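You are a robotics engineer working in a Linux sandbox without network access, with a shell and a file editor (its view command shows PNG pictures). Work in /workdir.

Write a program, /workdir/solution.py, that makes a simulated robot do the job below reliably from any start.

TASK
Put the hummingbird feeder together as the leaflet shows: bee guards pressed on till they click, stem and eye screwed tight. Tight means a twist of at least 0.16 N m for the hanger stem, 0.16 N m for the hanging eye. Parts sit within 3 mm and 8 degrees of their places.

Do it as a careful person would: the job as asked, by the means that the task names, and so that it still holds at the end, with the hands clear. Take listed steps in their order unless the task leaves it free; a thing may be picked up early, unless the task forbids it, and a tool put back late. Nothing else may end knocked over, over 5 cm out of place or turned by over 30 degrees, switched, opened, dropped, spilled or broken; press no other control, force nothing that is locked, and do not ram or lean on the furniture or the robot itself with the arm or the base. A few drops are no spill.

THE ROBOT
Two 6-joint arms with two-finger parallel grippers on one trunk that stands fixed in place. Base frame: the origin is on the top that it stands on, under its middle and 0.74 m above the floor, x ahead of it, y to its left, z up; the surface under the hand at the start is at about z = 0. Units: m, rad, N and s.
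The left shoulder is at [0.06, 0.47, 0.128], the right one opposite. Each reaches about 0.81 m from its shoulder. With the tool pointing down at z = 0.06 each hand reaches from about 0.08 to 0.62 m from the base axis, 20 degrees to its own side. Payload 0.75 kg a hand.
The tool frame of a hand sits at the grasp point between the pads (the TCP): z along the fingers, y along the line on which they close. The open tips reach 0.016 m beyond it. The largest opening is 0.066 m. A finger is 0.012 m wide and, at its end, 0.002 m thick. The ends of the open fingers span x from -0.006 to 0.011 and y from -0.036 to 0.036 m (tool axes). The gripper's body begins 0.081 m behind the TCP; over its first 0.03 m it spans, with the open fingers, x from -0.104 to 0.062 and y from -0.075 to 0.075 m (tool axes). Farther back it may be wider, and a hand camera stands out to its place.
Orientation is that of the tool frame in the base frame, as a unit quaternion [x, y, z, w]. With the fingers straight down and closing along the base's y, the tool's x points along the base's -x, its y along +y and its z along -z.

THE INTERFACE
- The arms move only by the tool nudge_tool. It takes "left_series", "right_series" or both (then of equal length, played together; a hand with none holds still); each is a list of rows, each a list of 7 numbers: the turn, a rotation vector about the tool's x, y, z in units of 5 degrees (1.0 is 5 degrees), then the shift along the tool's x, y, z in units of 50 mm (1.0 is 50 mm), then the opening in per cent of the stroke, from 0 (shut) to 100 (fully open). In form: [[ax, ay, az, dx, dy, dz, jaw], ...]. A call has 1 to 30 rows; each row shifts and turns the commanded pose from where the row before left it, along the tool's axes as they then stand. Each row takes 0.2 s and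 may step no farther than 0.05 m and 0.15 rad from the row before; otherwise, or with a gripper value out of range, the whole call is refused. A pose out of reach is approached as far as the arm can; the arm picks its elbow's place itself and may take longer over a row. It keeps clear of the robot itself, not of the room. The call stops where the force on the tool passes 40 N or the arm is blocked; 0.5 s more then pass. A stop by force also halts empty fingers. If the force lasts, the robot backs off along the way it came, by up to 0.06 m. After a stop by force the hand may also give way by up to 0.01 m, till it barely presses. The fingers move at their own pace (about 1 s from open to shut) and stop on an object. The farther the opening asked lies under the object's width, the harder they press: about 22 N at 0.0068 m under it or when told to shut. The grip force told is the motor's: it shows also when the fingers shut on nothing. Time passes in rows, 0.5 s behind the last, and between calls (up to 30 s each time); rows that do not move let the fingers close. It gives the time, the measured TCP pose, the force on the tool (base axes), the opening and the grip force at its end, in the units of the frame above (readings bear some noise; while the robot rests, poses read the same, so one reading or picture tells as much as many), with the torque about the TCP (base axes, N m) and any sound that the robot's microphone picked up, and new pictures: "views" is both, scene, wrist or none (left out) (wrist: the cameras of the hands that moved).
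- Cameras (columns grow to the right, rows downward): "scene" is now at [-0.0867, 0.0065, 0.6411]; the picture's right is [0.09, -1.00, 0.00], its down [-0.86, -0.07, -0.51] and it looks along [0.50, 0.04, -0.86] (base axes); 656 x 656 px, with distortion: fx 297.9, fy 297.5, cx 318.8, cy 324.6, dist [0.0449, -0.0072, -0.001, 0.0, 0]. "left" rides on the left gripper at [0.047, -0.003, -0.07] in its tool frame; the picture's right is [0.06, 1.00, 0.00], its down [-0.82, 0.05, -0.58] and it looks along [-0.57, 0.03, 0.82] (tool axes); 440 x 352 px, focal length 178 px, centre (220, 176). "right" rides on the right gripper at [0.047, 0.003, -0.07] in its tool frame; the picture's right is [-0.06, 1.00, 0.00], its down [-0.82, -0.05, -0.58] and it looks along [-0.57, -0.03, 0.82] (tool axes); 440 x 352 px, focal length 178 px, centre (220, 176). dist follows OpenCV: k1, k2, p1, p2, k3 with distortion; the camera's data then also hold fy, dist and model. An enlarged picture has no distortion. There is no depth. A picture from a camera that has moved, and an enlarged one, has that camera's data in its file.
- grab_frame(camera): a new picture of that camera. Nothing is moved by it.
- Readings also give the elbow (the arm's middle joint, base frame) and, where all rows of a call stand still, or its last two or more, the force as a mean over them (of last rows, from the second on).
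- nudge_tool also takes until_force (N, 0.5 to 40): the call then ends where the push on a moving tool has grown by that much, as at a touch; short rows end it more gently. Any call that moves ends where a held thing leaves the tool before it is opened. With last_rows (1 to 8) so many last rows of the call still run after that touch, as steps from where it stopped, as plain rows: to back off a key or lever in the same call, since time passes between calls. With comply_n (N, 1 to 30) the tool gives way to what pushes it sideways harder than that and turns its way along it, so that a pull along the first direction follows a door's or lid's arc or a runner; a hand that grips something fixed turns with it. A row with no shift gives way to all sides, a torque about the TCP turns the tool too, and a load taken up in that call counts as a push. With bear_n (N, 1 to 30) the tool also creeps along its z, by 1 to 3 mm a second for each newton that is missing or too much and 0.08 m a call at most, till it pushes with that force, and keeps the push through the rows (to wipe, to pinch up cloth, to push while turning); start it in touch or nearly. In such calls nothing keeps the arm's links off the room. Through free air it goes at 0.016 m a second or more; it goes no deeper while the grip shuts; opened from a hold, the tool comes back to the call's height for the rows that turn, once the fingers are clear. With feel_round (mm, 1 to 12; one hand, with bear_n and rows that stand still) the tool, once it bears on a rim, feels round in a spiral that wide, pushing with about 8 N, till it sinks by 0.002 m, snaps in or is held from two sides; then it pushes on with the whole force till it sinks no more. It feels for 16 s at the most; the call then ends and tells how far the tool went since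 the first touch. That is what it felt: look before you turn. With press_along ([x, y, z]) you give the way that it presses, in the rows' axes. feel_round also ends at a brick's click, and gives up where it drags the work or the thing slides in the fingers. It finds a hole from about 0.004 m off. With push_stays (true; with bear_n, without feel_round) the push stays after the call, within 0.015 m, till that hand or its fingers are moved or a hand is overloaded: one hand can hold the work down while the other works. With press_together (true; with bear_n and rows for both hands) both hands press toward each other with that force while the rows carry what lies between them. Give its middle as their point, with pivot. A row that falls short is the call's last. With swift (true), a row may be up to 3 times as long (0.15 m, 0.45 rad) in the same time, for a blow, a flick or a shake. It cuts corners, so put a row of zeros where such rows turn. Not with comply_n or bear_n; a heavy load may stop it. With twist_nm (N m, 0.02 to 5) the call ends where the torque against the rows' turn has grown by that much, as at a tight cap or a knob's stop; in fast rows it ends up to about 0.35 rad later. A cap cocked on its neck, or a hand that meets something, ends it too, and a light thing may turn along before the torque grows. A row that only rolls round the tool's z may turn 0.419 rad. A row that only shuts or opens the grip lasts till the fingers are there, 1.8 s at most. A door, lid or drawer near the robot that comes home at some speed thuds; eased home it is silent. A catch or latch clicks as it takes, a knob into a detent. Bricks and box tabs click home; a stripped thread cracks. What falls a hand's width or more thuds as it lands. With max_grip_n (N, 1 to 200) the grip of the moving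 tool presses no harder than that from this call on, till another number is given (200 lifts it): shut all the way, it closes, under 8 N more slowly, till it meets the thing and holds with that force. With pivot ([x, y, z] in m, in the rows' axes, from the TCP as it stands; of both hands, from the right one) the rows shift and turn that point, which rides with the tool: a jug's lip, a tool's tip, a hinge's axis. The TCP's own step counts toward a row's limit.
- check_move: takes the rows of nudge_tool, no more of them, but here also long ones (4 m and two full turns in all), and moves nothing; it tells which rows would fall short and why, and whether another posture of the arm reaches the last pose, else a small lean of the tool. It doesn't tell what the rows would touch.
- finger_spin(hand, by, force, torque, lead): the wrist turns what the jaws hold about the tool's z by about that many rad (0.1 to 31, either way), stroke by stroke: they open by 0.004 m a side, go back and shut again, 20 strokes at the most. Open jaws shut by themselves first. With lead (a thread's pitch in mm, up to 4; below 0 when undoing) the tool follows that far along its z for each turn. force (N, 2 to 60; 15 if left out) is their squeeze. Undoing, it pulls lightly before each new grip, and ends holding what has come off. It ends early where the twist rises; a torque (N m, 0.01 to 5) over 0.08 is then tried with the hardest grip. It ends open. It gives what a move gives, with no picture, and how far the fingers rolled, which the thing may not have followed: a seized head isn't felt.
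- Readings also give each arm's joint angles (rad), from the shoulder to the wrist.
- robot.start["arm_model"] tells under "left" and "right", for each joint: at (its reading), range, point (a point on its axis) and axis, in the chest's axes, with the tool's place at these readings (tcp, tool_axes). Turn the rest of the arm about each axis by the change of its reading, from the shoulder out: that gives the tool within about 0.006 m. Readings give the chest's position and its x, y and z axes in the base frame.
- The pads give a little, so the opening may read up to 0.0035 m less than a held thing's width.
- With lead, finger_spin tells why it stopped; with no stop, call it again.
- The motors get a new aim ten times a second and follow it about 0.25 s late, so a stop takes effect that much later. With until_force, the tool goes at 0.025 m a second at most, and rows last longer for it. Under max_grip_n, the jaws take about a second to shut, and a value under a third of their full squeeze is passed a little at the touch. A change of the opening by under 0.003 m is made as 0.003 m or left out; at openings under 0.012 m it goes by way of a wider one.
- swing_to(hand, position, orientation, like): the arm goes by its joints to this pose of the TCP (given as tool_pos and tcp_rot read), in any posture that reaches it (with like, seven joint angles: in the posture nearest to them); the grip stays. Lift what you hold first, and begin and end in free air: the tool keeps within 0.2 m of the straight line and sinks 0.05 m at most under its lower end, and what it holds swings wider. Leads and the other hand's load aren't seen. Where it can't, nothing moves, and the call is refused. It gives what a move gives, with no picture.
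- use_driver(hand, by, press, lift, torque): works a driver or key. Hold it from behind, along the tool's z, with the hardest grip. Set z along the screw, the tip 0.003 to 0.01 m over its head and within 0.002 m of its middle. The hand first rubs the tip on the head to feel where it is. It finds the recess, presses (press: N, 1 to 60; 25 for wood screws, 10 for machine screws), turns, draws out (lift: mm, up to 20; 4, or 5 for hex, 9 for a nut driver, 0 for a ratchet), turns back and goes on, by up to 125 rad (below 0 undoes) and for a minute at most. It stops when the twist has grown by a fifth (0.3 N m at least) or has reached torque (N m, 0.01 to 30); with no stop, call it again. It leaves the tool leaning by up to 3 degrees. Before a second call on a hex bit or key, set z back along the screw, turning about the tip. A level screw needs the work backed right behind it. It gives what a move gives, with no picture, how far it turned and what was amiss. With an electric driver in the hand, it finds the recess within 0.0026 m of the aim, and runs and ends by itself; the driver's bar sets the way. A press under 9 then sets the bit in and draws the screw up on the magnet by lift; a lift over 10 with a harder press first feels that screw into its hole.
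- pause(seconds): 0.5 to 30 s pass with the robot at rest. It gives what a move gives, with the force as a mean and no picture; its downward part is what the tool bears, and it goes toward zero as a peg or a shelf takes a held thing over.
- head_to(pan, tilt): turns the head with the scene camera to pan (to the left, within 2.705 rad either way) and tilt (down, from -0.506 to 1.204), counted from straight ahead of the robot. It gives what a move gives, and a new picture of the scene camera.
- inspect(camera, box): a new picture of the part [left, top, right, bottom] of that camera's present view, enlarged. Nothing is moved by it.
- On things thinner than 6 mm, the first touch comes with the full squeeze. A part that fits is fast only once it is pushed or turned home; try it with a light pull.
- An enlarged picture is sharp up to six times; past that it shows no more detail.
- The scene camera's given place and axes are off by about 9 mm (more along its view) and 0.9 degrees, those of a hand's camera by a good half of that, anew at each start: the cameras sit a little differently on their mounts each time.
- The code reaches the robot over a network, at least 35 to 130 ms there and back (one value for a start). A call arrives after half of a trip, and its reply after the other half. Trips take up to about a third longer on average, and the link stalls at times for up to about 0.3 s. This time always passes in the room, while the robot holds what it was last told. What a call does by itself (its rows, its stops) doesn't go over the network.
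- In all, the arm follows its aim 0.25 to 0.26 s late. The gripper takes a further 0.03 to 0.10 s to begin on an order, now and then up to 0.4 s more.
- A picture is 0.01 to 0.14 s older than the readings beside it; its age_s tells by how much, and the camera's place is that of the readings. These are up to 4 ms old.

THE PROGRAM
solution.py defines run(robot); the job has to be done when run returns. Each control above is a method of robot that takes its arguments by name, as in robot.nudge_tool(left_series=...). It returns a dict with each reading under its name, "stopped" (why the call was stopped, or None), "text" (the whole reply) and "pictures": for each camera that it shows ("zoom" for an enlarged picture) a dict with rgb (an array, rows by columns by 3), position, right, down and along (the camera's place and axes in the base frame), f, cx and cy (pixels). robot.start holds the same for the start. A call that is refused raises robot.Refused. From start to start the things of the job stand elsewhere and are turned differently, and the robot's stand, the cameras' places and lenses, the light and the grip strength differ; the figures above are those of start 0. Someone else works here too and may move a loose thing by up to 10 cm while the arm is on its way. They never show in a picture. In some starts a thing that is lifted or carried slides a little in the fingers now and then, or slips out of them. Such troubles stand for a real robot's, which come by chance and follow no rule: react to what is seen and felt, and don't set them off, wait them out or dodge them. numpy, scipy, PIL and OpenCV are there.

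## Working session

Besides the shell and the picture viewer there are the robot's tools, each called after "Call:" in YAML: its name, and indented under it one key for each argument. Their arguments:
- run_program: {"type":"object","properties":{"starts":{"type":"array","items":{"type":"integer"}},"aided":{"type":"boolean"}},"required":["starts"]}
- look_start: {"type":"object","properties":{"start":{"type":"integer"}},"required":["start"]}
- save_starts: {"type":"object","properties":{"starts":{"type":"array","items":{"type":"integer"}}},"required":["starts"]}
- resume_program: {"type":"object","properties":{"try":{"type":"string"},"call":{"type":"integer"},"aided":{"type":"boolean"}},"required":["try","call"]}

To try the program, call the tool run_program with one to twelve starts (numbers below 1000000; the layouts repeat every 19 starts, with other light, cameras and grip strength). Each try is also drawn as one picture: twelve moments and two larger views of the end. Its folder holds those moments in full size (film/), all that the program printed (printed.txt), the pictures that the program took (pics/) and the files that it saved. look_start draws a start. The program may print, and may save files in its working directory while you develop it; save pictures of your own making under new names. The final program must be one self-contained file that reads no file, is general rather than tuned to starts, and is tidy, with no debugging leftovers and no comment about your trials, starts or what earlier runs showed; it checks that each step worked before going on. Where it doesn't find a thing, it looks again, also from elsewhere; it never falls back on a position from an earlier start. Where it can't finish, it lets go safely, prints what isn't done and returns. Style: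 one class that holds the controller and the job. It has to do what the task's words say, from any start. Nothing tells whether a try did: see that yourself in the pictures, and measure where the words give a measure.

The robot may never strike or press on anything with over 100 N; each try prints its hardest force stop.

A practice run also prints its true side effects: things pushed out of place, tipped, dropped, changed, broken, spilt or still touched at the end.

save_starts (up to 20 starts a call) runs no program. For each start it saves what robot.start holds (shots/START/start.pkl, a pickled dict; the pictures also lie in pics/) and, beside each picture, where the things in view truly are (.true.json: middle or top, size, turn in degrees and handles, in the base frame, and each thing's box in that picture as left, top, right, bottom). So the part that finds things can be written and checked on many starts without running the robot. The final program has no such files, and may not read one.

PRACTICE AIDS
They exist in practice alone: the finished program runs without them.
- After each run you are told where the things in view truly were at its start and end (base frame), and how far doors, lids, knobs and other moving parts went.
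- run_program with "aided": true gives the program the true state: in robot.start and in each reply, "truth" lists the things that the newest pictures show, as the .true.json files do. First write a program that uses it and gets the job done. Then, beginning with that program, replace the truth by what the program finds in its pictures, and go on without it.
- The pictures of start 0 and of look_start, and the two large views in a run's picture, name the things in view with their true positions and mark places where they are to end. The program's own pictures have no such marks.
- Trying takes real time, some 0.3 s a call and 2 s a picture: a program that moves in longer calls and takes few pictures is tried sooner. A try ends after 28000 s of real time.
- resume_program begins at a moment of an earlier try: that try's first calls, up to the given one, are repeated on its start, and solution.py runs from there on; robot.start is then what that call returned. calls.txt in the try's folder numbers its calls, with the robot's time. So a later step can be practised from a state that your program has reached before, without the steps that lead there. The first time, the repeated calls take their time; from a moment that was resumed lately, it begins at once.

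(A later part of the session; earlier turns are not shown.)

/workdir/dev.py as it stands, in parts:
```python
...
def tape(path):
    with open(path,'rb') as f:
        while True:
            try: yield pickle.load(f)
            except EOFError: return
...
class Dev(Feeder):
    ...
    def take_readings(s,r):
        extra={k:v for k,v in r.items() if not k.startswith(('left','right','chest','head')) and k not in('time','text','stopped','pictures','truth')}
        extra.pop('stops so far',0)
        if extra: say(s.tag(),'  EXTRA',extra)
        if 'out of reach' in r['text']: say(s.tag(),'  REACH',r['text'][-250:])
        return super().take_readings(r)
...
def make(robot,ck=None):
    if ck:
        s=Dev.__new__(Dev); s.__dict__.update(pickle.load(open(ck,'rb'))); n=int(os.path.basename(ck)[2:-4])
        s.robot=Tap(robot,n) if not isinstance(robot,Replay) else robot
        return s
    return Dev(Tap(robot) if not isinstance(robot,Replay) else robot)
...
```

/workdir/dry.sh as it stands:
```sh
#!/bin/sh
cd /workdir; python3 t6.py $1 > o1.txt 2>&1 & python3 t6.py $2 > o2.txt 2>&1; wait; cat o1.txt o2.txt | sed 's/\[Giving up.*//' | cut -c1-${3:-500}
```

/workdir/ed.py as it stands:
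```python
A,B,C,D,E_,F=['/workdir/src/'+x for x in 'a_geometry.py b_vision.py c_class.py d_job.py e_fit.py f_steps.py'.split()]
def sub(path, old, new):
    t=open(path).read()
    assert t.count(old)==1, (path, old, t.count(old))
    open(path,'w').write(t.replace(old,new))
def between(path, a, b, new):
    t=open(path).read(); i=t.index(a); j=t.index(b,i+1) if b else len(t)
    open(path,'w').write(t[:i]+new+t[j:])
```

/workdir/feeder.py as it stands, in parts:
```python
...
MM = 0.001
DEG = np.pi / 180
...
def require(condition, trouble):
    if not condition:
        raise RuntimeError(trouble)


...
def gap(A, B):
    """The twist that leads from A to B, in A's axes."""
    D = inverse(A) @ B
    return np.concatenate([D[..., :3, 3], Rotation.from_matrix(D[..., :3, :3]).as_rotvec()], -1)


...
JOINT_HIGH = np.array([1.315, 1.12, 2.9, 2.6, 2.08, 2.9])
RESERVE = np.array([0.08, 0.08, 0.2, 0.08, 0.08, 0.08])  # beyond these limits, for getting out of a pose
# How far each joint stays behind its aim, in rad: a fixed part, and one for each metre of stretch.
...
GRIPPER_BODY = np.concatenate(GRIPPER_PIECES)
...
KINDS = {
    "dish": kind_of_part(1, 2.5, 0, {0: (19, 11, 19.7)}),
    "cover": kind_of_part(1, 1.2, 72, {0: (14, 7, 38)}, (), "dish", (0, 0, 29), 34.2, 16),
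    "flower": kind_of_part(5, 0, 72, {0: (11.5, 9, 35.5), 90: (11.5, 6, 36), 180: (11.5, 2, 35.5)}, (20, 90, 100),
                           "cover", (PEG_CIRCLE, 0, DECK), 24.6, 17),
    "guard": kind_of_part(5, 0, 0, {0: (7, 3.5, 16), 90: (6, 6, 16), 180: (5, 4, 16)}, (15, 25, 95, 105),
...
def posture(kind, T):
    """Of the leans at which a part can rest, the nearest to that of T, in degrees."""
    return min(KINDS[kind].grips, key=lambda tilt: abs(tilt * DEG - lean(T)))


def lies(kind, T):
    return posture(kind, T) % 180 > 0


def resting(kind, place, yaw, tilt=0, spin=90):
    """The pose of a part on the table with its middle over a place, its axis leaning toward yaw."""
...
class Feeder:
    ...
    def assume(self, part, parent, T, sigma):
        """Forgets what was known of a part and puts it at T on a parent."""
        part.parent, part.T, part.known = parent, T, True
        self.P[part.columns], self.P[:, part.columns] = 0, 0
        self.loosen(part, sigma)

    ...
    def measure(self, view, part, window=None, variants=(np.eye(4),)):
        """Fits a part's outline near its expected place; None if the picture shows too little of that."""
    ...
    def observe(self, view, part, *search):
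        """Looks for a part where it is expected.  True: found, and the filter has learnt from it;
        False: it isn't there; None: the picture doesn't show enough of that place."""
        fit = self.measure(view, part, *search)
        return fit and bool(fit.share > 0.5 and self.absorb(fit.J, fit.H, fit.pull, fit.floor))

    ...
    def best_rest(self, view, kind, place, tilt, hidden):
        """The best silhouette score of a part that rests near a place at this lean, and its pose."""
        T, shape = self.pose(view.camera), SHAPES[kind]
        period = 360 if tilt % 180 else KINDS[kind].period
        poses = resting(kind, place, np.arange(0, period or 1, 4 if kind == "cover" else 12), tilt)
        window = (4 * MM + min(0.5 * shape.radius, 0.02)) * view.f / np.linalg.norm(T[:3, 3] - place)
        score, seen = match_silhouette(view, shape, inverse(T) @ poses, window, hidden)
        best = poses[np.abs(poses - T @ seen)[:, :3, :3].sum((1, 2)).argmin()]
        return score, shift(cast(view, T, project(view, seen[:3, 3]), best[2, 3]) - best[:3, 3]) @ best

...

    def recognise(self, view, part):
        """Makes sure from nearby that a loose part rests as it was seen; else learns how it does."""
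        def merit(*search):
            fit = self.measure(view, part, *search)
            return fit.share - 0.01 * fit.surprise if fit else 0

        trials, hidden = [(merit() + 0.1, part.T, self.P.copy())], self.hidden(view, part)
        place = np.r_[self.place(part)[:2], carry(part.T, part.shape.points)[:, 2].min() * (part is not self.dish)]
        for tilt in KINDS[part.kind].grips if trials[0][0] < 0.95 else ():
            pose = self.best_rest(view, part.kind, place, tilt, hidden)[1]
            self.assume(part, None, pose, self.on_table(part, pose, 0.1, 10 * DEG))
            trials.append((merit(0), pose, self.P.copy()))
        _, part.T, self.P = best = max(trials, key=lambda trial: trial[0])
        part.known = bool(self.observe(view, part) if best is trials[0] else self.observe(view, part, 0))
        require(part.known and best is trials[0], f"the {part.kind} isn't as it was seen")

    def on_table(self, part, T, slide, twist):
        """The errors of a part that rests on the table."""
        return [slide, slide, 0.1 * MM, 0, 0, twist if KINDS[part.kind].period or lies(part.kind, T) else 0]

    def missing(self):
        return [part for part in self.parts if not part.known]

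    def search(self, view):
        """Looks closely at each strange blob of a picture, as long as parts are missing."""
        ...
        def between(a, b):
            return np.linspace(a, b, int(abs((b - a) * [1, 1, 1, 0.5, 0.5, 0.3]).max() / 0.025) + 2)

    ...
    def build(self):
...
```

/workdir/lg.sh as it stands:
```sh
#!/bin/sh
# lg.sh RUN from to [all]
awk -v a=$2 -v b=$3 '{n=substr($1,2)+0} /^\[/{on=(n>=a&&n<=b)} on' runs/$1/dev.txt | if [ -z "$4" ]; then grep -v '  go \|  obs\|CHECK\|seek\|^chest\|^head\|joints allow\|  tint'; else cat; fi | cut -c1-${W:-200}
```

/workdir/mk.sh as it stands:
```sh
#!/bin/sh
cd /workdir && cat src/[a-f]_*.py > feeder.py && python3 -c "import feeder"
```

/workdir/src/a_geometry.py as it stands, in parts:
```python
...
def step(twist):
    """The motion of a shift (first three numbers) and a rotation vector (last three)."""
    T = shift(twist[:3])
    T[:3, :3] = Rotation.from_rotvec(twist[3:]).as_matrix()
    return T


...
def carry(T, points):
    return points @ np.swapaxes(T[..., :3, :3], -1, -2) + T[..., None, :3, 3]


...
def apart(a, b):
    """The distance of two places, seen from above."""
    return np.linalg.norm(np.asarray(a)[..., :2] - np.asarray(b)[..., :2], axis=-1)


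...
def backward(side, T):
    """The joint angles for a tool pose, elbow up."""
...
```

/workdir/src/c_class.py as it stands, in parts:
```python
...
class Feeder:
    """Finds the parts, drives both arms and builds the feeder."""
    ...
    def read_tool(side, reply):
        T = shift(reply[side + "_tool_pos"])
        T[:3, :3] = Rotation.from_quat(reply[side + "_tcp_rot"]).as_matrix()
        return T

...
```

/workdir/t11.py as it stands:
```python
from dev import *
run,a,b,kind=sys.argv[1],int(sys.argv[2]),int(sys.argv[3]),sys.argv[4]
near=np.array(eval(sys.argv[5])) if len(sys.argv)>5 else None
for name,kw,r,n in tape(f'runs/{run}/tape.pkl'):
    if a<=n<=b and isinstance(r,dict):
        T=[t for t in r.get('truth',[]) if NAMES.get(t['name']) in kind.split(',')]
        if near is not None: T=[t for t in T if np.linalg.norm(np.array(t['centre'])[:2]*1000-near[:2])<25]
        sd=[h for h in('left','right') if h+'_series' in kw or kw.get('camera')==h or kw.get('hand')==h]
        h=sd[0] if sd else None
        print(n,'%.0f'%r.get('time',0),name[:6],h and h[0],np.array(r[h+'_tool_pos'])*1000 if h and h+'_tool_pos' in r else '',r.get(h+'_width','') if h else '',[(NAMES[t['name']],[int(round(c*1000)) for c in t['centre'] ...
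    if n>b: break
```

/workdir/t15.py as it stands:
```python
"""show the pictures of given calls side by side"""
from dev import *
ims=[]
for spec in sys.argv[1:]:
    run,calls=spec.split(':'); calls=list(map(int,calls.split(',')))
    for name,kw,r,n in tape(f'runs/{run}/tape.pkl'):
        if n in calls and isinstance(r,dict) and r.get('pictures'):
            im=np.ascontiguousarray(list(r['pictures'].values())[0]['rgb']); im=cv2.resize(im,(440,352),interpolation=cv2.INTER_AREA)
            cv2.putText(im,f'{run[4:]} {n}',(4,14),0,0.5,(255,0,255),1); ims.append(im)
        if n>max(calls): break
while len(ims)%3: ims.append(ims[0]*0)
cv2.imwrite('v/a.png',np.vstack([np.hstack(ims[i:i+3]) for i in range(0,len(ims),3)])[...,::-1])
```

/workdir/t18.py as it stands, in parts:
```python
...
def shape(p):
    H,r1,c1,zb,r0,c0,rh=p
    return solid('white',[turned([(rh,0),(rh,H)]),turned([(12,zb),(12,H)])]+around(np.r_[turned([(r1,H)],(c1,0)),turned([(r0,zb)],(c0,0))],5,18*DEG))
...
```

View /workdir/runs/026_start3/film.png

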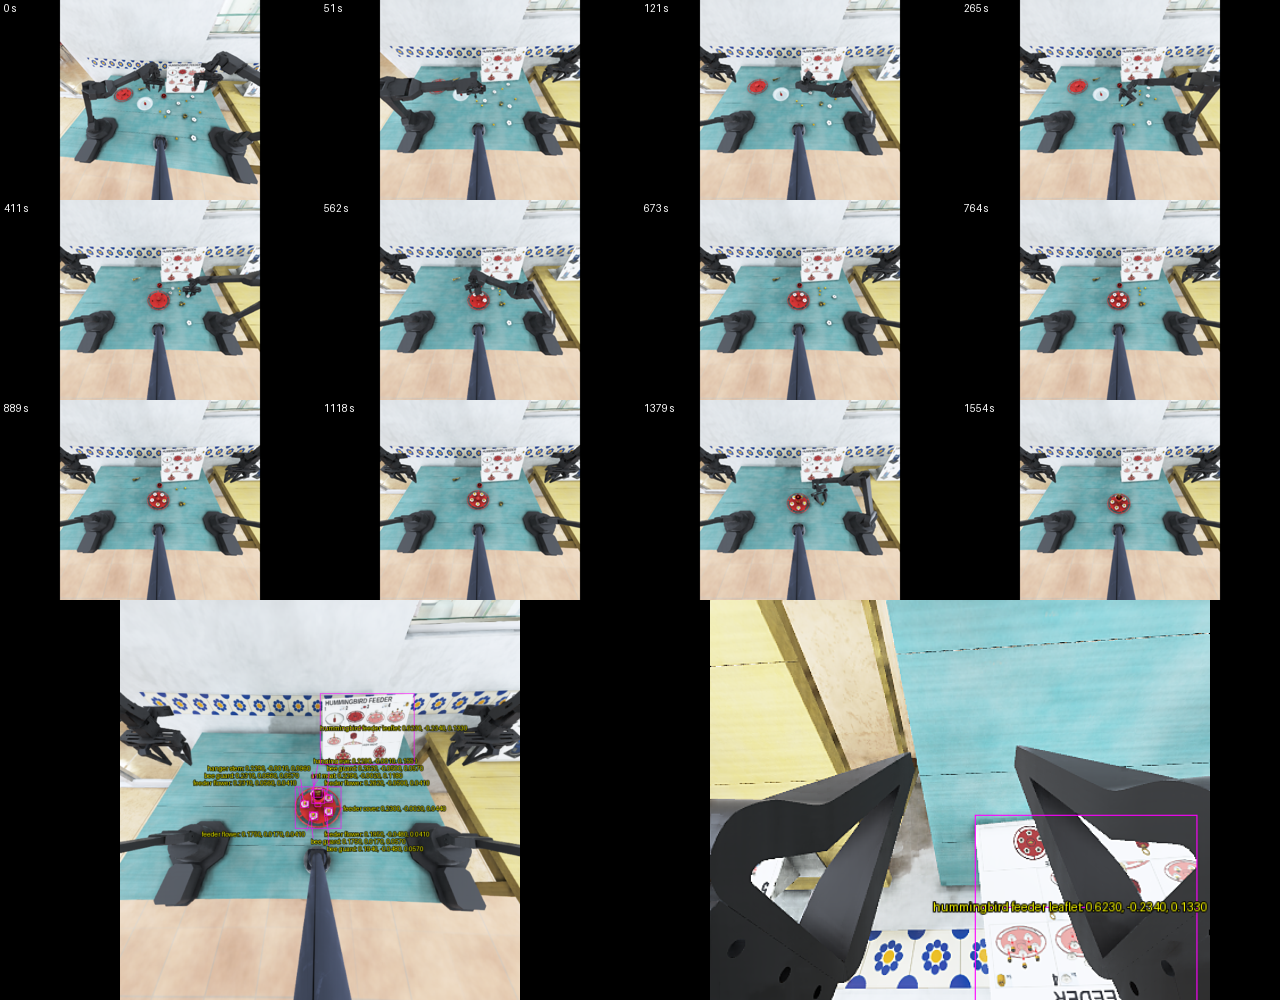

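```bash
cd /workdir && W=230 ./lg.sh 026_start3 849 860 all; python3 t11.py 026_start3 408 424 flower | cut -c1-260 | awk 'NR%3==1'; python3 t15.py 026_start3:297,358,373,396,409,417,681,702,718
```

```text
[849 1386s]   go r 19 [ 227 -223   81] e [ 0.7  1.  -0.3] dq [ 2  5 -5 -4  1  5] F [1.4, 1.7, -0.3]
[850 1386s]   obs right z3.3 eye14 True share 0.75/284 d [ 1.15 -0.94 -0.08] [-0.   0.   1.2] err [-5.3 -4.6 -0. ] tilt 0
[850 1386s]   recog eye14 0:0.75/1 0:0.75/0 104:0.15/0 0:0.75/1 now 0 true 0
[851 1388s]   go r 6 [ 227 -224   20] e [1.4 1.5 0.2] dq [ 0  1 -3 -2 -6  3] F [-0.1, 0.0, 1.0]
[852 1389s]   go r 1 [ 226 -225   20] e [-0.   0.2  0.3] dq [ 0 -1  0  0 -1  1] F [-1.1, -0.5, -0.8]
[853 1390s]   grip eye14 w 20.8 N 29.6
[854 1390s]   obs right z2.8 eye14 True share 0.79/313 d [-0.12  0.41 -0.11] [-0.1 -0.1  0.4] err [-5.6 -4.6 -0.1] tilt 0
[855 1392s]   go r 4 [ 226 -227   58] e [ 0.4 -0.6 -2.2] dq [-1  8 -1 -2  1  2] F [0.0, -0.7, -3.1]
[855 1392s] fetch -> right w [65.8, 20.8]
[855 1392s] fit right eye14
[856 1397s]   REACH d meet the robot's body; short by 0.011 m and 0.07 rad)
right joints allow a turn about the tool's z of: [5.061, -0.873]
chest position: [0.0, 0.0001, 0.128]
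chest axes: [[1.0, 0.0, 0.0], [0.0, 1.0, 0.0], [0.0, 0.0, 1.0]]
head pan, tilt: [0.0, 1.051]
[857 1397s]   go r 22 [168 -18 181] e [-60.7 -18.8 -14.6] dq [ 108 -158  308   -1 -145  306] F [-0.7, 0.5, -0.8]
[857 1397s] fit RAISED RuntimeError("the hand hasn't got to its aim") 
[857 1397s] FREE HANDS
[857 1397s] withdraw right
[858 1399s]   go r 4 [168 -18 213] e [ 0.2 -0.7  0.1] dq [ 0 -3  5 -2 -2  2] F [-1.5, -3.4, -2.4]
[858 1399s] put_down right eye14 [ 325 -175    0]/0
[859 1403s]   go r 12 [ 327 -174   61] e [1.2 0.7 1.3] dq [-2  1 -6  3  3  0] F [-0.1, 0.5, 0.4]
[860 1403s]   obs right z2.8 eye14 True share 0.91/310 d [-0.82  0.1  -0.19] [ 0.1  1.4 -0.2] err [-4.3 -4.2 -0.6] tilt 0
408 662 nudge_ r [ 305.  -342.4   60.4] 0.0658 [('flower', [309, 37, 42], -88.0, 0), ('flower', [313, -31, 42], -15.0, 0), ('flower', [61, -246, 8], 102.0, 0), ('flower', [248, -54, 42], -88.0, 0), ('flower', [311, -348, 8], 91.0, 0)]
411 666 nudge_ r [ 304.4 -342.7   91.9] 0.0658 [('flower', [309, 37, 42], -88.0, 0), ('flower', [313, -31, 42], -15.0, 0), ('flower', [61, -246, 8], 102.0, 0), ('flower', [248, -54, 42], -88.0, 0), ('flower', [311, -348, 8], 91.0, 0)]
414 0 inspec None   [('flower', [309, 37, 42], -88.0, 0), ('flower', [313, -31, 42], -15.0, 0), ('flower', [61, -246, 8], 102.0, 0), ('flower', [248, -54, 42], -88.0, 0), ('flower', [311, -348, 8], 91.0, 0)]
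417 0 inspec r   [('flower', [309, 37, 42], -88.0, 0), ('flower', [313, -31, 42], -15.0, 0), ('flower', [61, -246, 8], 102.0, 0), ('flower', [248, -54, 42], -88.0, 0), ('flower', [394, -316, 8], 98.0, 0)]
420 682 nudge_ r [ 286.7 -464.4  250.2] 0.0658 [('flower', [309, 37, 42], -88.0, 0), ('flower', [313, -31, 42], -15.0, 0), ('flower', [61, -246, 8], 102.0, 0), ('flower', [248, -54, 42], -88.0, 0), ('flower', [394, -316, 8], 98.0, 0)]
423 0 inspec None   [('flower', [309, 37, 42], -88.0, 0), ('flower', [313, -31, 42], -15.0, 0), ('flower', [61, -246, 8], 102.0, 0), ('flower', [248, -54, 42], -88.0, 0), ('flower', [394, -316, 8], 98.0, 0)]
```

View /workdir/v/a.png

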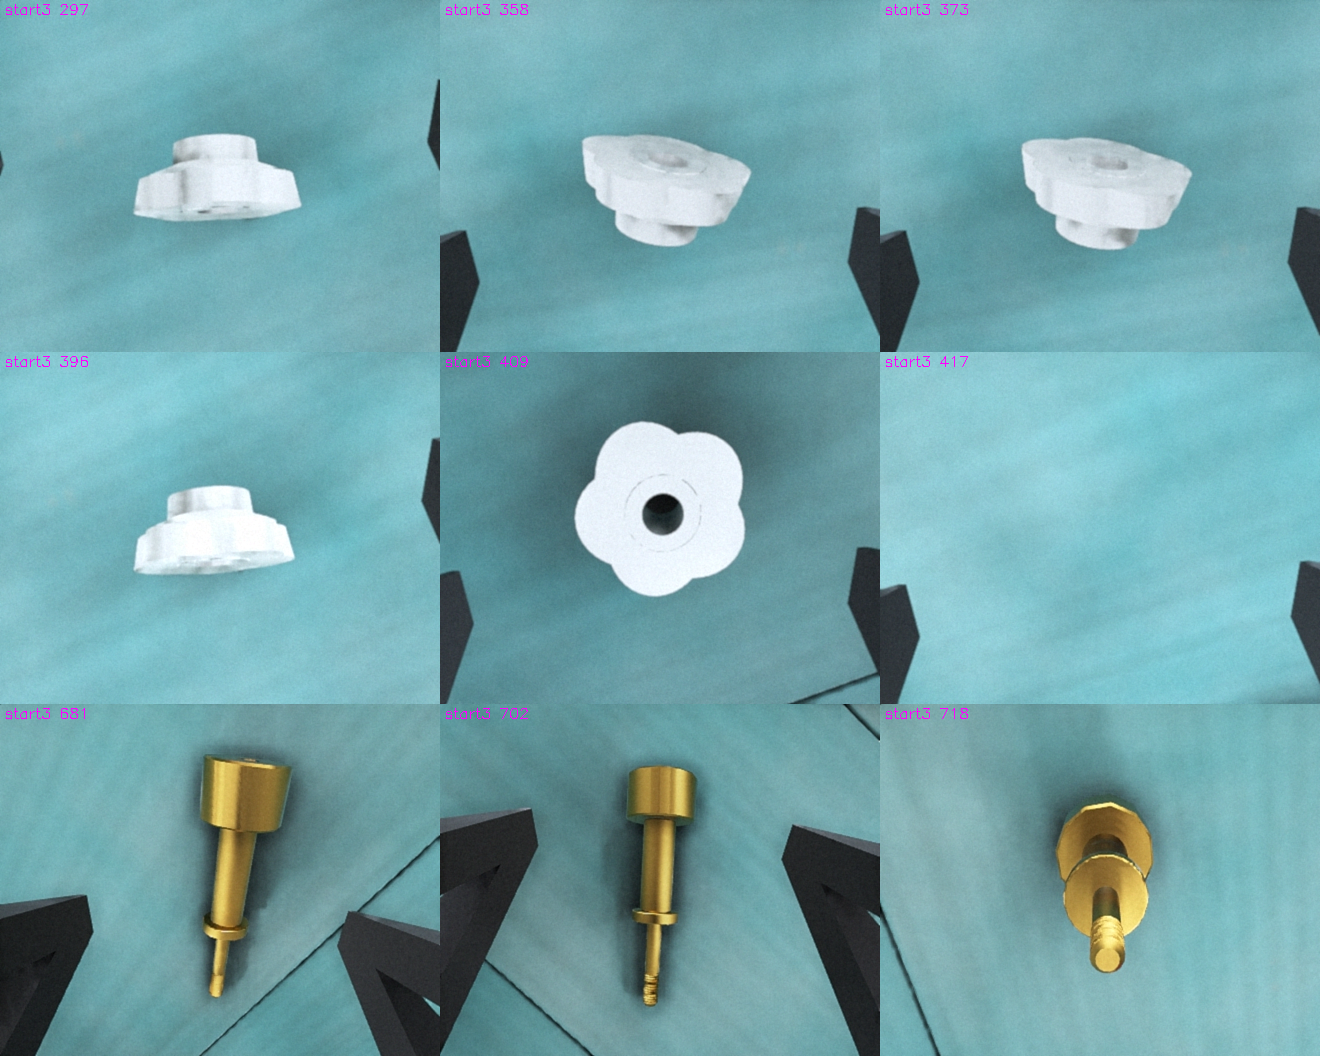

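```bash
cd /workdir && python3 - <<'E'
from dev import *
for name,kw,r,n in tape('runs/026_start3/tape.pkl'):
    if n==856:
        print(r['text'][:100]); i=r['text'].find('out of reach'); print(r['text'][i-200:i+400]); print(len(kw['right_series']), r['right_joint angles'], r['right_tool_pos'], r['right_tcp_rot'],r['right_elbow'])
        rows=np.array(kw['right_series']); T=last
        for row in rows:
            T=T@step(np.r_[row[3:6]*0.05,row[:3]*5*DEG]); q=backward('right',T); print(T[:3,3]*1000,q,apart(carry(T,GRIPPER_BODY),(0,0)).min())
        break
    if isinstance(r,dict) and 'right_tool_pos' in r: last=Feeder.read_tool('right',r)
E
```

```text
time: 1396.6
left_tool_pos: [0.2826, 0.4714, 0.2498]
left_tcp_rot: [-0.015, 0.999, -0.028, -0.009]
l
1.2]
right_ft_torque: [0.0, -0.02, -0.04]
right_width: 0.0208
right_grip_force: 29.4
right_joint angles: [1.337, 0.394, 0.0, 1.176, -0.005, 1.56, -2.101]
right_elbow: [0.1, -0.3048, 0.382]
right hand out of reach, approached as far as the arm can: row 17 (row 17: the arm would meet the robot's body; short by 0.011 m and 0.07 rad)
right joints allow a turn about the tool's z of: [5.061, -0.873]
chest position: [0.0, 0.0001, 0.128]
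chest axes: [[1.0, 0.0, 0.0], [0.0, 1.0, 0.0], [0.0, 0.0, 1.0]]
head pan, tilt: [0.0, 1.051]
23 [1.337, 0.394, 0.0, 1.176, -0.005, 1.56, -2.101] [0.1706, -0.0109, 0.1826] [0.989, 0.148, 0.004, -0.004] [0.1, -0.3048, 0.382]
[ 228.81 -216.38   54.95] [ 0.99  0.01  2.17 -0.01  0.98 -1.03] 0.20645558899598354
[ 230.05 -205.58   60.23] [ 1.    0.03  2.13 -0.01  1.01 -1.07] 0.19947262384979697
[ 231.2  -189.1    68.41] [ 1.03  0.06  2.06 -0.    1.05 -1.15] 0.1890911772970982
[ 231.43 -172.85   76.64] [ 1.05  0.08  1.99 -0.    1.09 -1.22] 0.17916586173810722
[ 230.77 -156.87   84.9 ] [ 1.07  0.11  1.93 -0.    1.12 -1.29] 0.1697166364699332
[ 229.23 -141.21   93.17] [ 1.1   0.14  1.86 -0.    1.16 -1.37] 0.16076305570435748
[ 226.83 -125.92  101.45] [ 1.12  0.16  1.79 -0.    1.2  -1.44] 0.15232398052451276
[ 223.59 -111.05  109.7 ] [ 1.14  0.19  1.73  0.    1.24 -1.51] 0.1434603658381738
[219.55 -96.65 117.93] [ 1.17  0.22  1.66  0.    1.28 -1.59] 0.13394856163050722
[214.71 -82.77 126.11] [ 1.19  0.24  1.6   0.    1.32 -1.66] 0.12395865862203466
[209.13 -69.44 134.22] [ 1.21  0.27  1.53  0.    1.36 -1.73] 0.1130723553911954
[202.82 -56.71 142.24] [ 1.24  0.29  1.46  0.    1.39 -1.8 ] 0.1025053492598821
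[195.83 -44.61 150.17] [ 1.26  0.32  1.4   0.    1.43 -1.88] 0.09239605711080427
[188.2  -33.18 157.98] [ 1.28  0.35  1.33  0.01  1.47 -1.95] 0.08279855524405744
[179.95 -22.46 165.65] [ 1.31  0.37  1.27  0.01  1.51 -2.02] 0.0737857952407565
[171.14 -12.48 173.18] [ 1.33  0.4   1.2   0.01  1.55 -2.09] 0.06545764271282097
[161.8   -3.26 180.54] [ 1.35  0.42  1.13  0.01  1.58 -2.17] 0.05795103319837394
[151.98   5.17 187.71] [ 1.38  0.45  1.07  0.01  1.62 -2.24] 0.051449863888360606
[174.95   8.04 189.92] [ 1.33  0.48  1.01  0.01  1.65 -2.3 ] 0.07318766580910628
[205.68   8.05 189.61] [ 1.27  0.52  0.95  0.01  1.68 -2.36] 0.10289257756588006
[225.61   6.76 189.24] [ 1.23  0.55  0.91  0.    1.69 -2.4 ] 0.12260565436809451
[234.79   5.83 189.03] [ 1.22  0.56  0.89  0.    1.7  -2.42] 0.13175047666841166
[234.79   5.83 189.03] [ 1.22  0.56  0.89  0.    1.7  -2.42] 0.13175047666841166
```

```bash
cd /workdir && python3 - <<'E'
from ed import *
sub(A,'RESERVE = np.array([0.08, 0.08,','RESERVE = np.array([0.01, 0.08,')
sub(C,'''        period = 360 if tilt % 180 else KINDS[kind].period
        poses = resting(kind, place, np.arange(0, period or 1, 4 if kind == "cover" else 12), tilt)
''','''        yaws = np.arange(0, 360 if tilt % 180 else KINDS[kind].period or 1, 4 if kind == "cover" else 12)
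        spins = range(0, 72, 12) if (kind, tilt) == ("flower", 90) else [90]
        poses = np.concatenate([resting(kind, place, yaws, tilt, spin) for spin in spins])
''')
between(C,'    def recognise(','    def missing(','''    def recognise(self, view, part):
        """Makes sure from nearby that a loose part rests as it was seen; else learns how it does."""
        def trial(window, bonus):
            fit = self.measure(view, part, window)
            return fit.share - 0.01 * fit.surprise + bonus if fit else 0, part.T, self.P.copy(), window

        seen, hidden, trials = part.T, self.hidden(view, part), [trial(None, 0.1)]
        floor = carry(seen, part.shape.points)[:, 2].min() if posture(part.kind, seen) else seen[2, 3]
        place = np.r_[self.place(part)[:2], floor]
        for tilt in KINDS[part.kind].grips if trials[0][0] < 0.95 else ():
            pose = self.best_rest(view, part.kind, place, tilt, hidden)[1]
            self.assume(part, None, pose, self.on_table(part, pose, 0.1, 10 * DEG))
            trials.append(trial(0, 0))
        _, part.T, self.P, window = max(trials, key=lambda result: result[0])
        part.known = bool(self.observe(view, part, window))
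        require(part.known and np.linalg.norm(gap(seen, part.T)[3:]) < 0.25, f"the {part.kind} isn't as it was seen")

    def on_table(self, part, T, slide, twist):
        """The errors of a part that rests on the table."""
        if lies(part.kind, T):
            return [slide, slide, 0.5 * MM, 1.5 * DEG, 1.5 * DEG, twist]
        return [slide, slide, 0.1 * MM, 0, 0, twist if KINDS[part.kind].period else 0]

''')
E
./mk.sh && cp feeder.py scratch/feeder027.py && cat > solution.py <<'E'
import sys; sys.path.insert(0,'/workdir')
from dev import *
def run(robot): make(robot).build()
E
./dry.sh 2,6 7,8
```

```text
2 13s flowerl guardl guardr dishl flowerl steml rolls2.6 slide eyel rolls5.5
6 16s flowerl flowerl flowerr dishl guardl steml_96 steml rolls2.5 slide eyel rolls5.5
7 16s flowerr flowerr guardl guardl dishl steml_96 steml rolls2.5 slide moatl eyer rolls5.5
8 15s moatl dishl stemr rolls2.5 slide eyel_104 eyel rolls5.5
```

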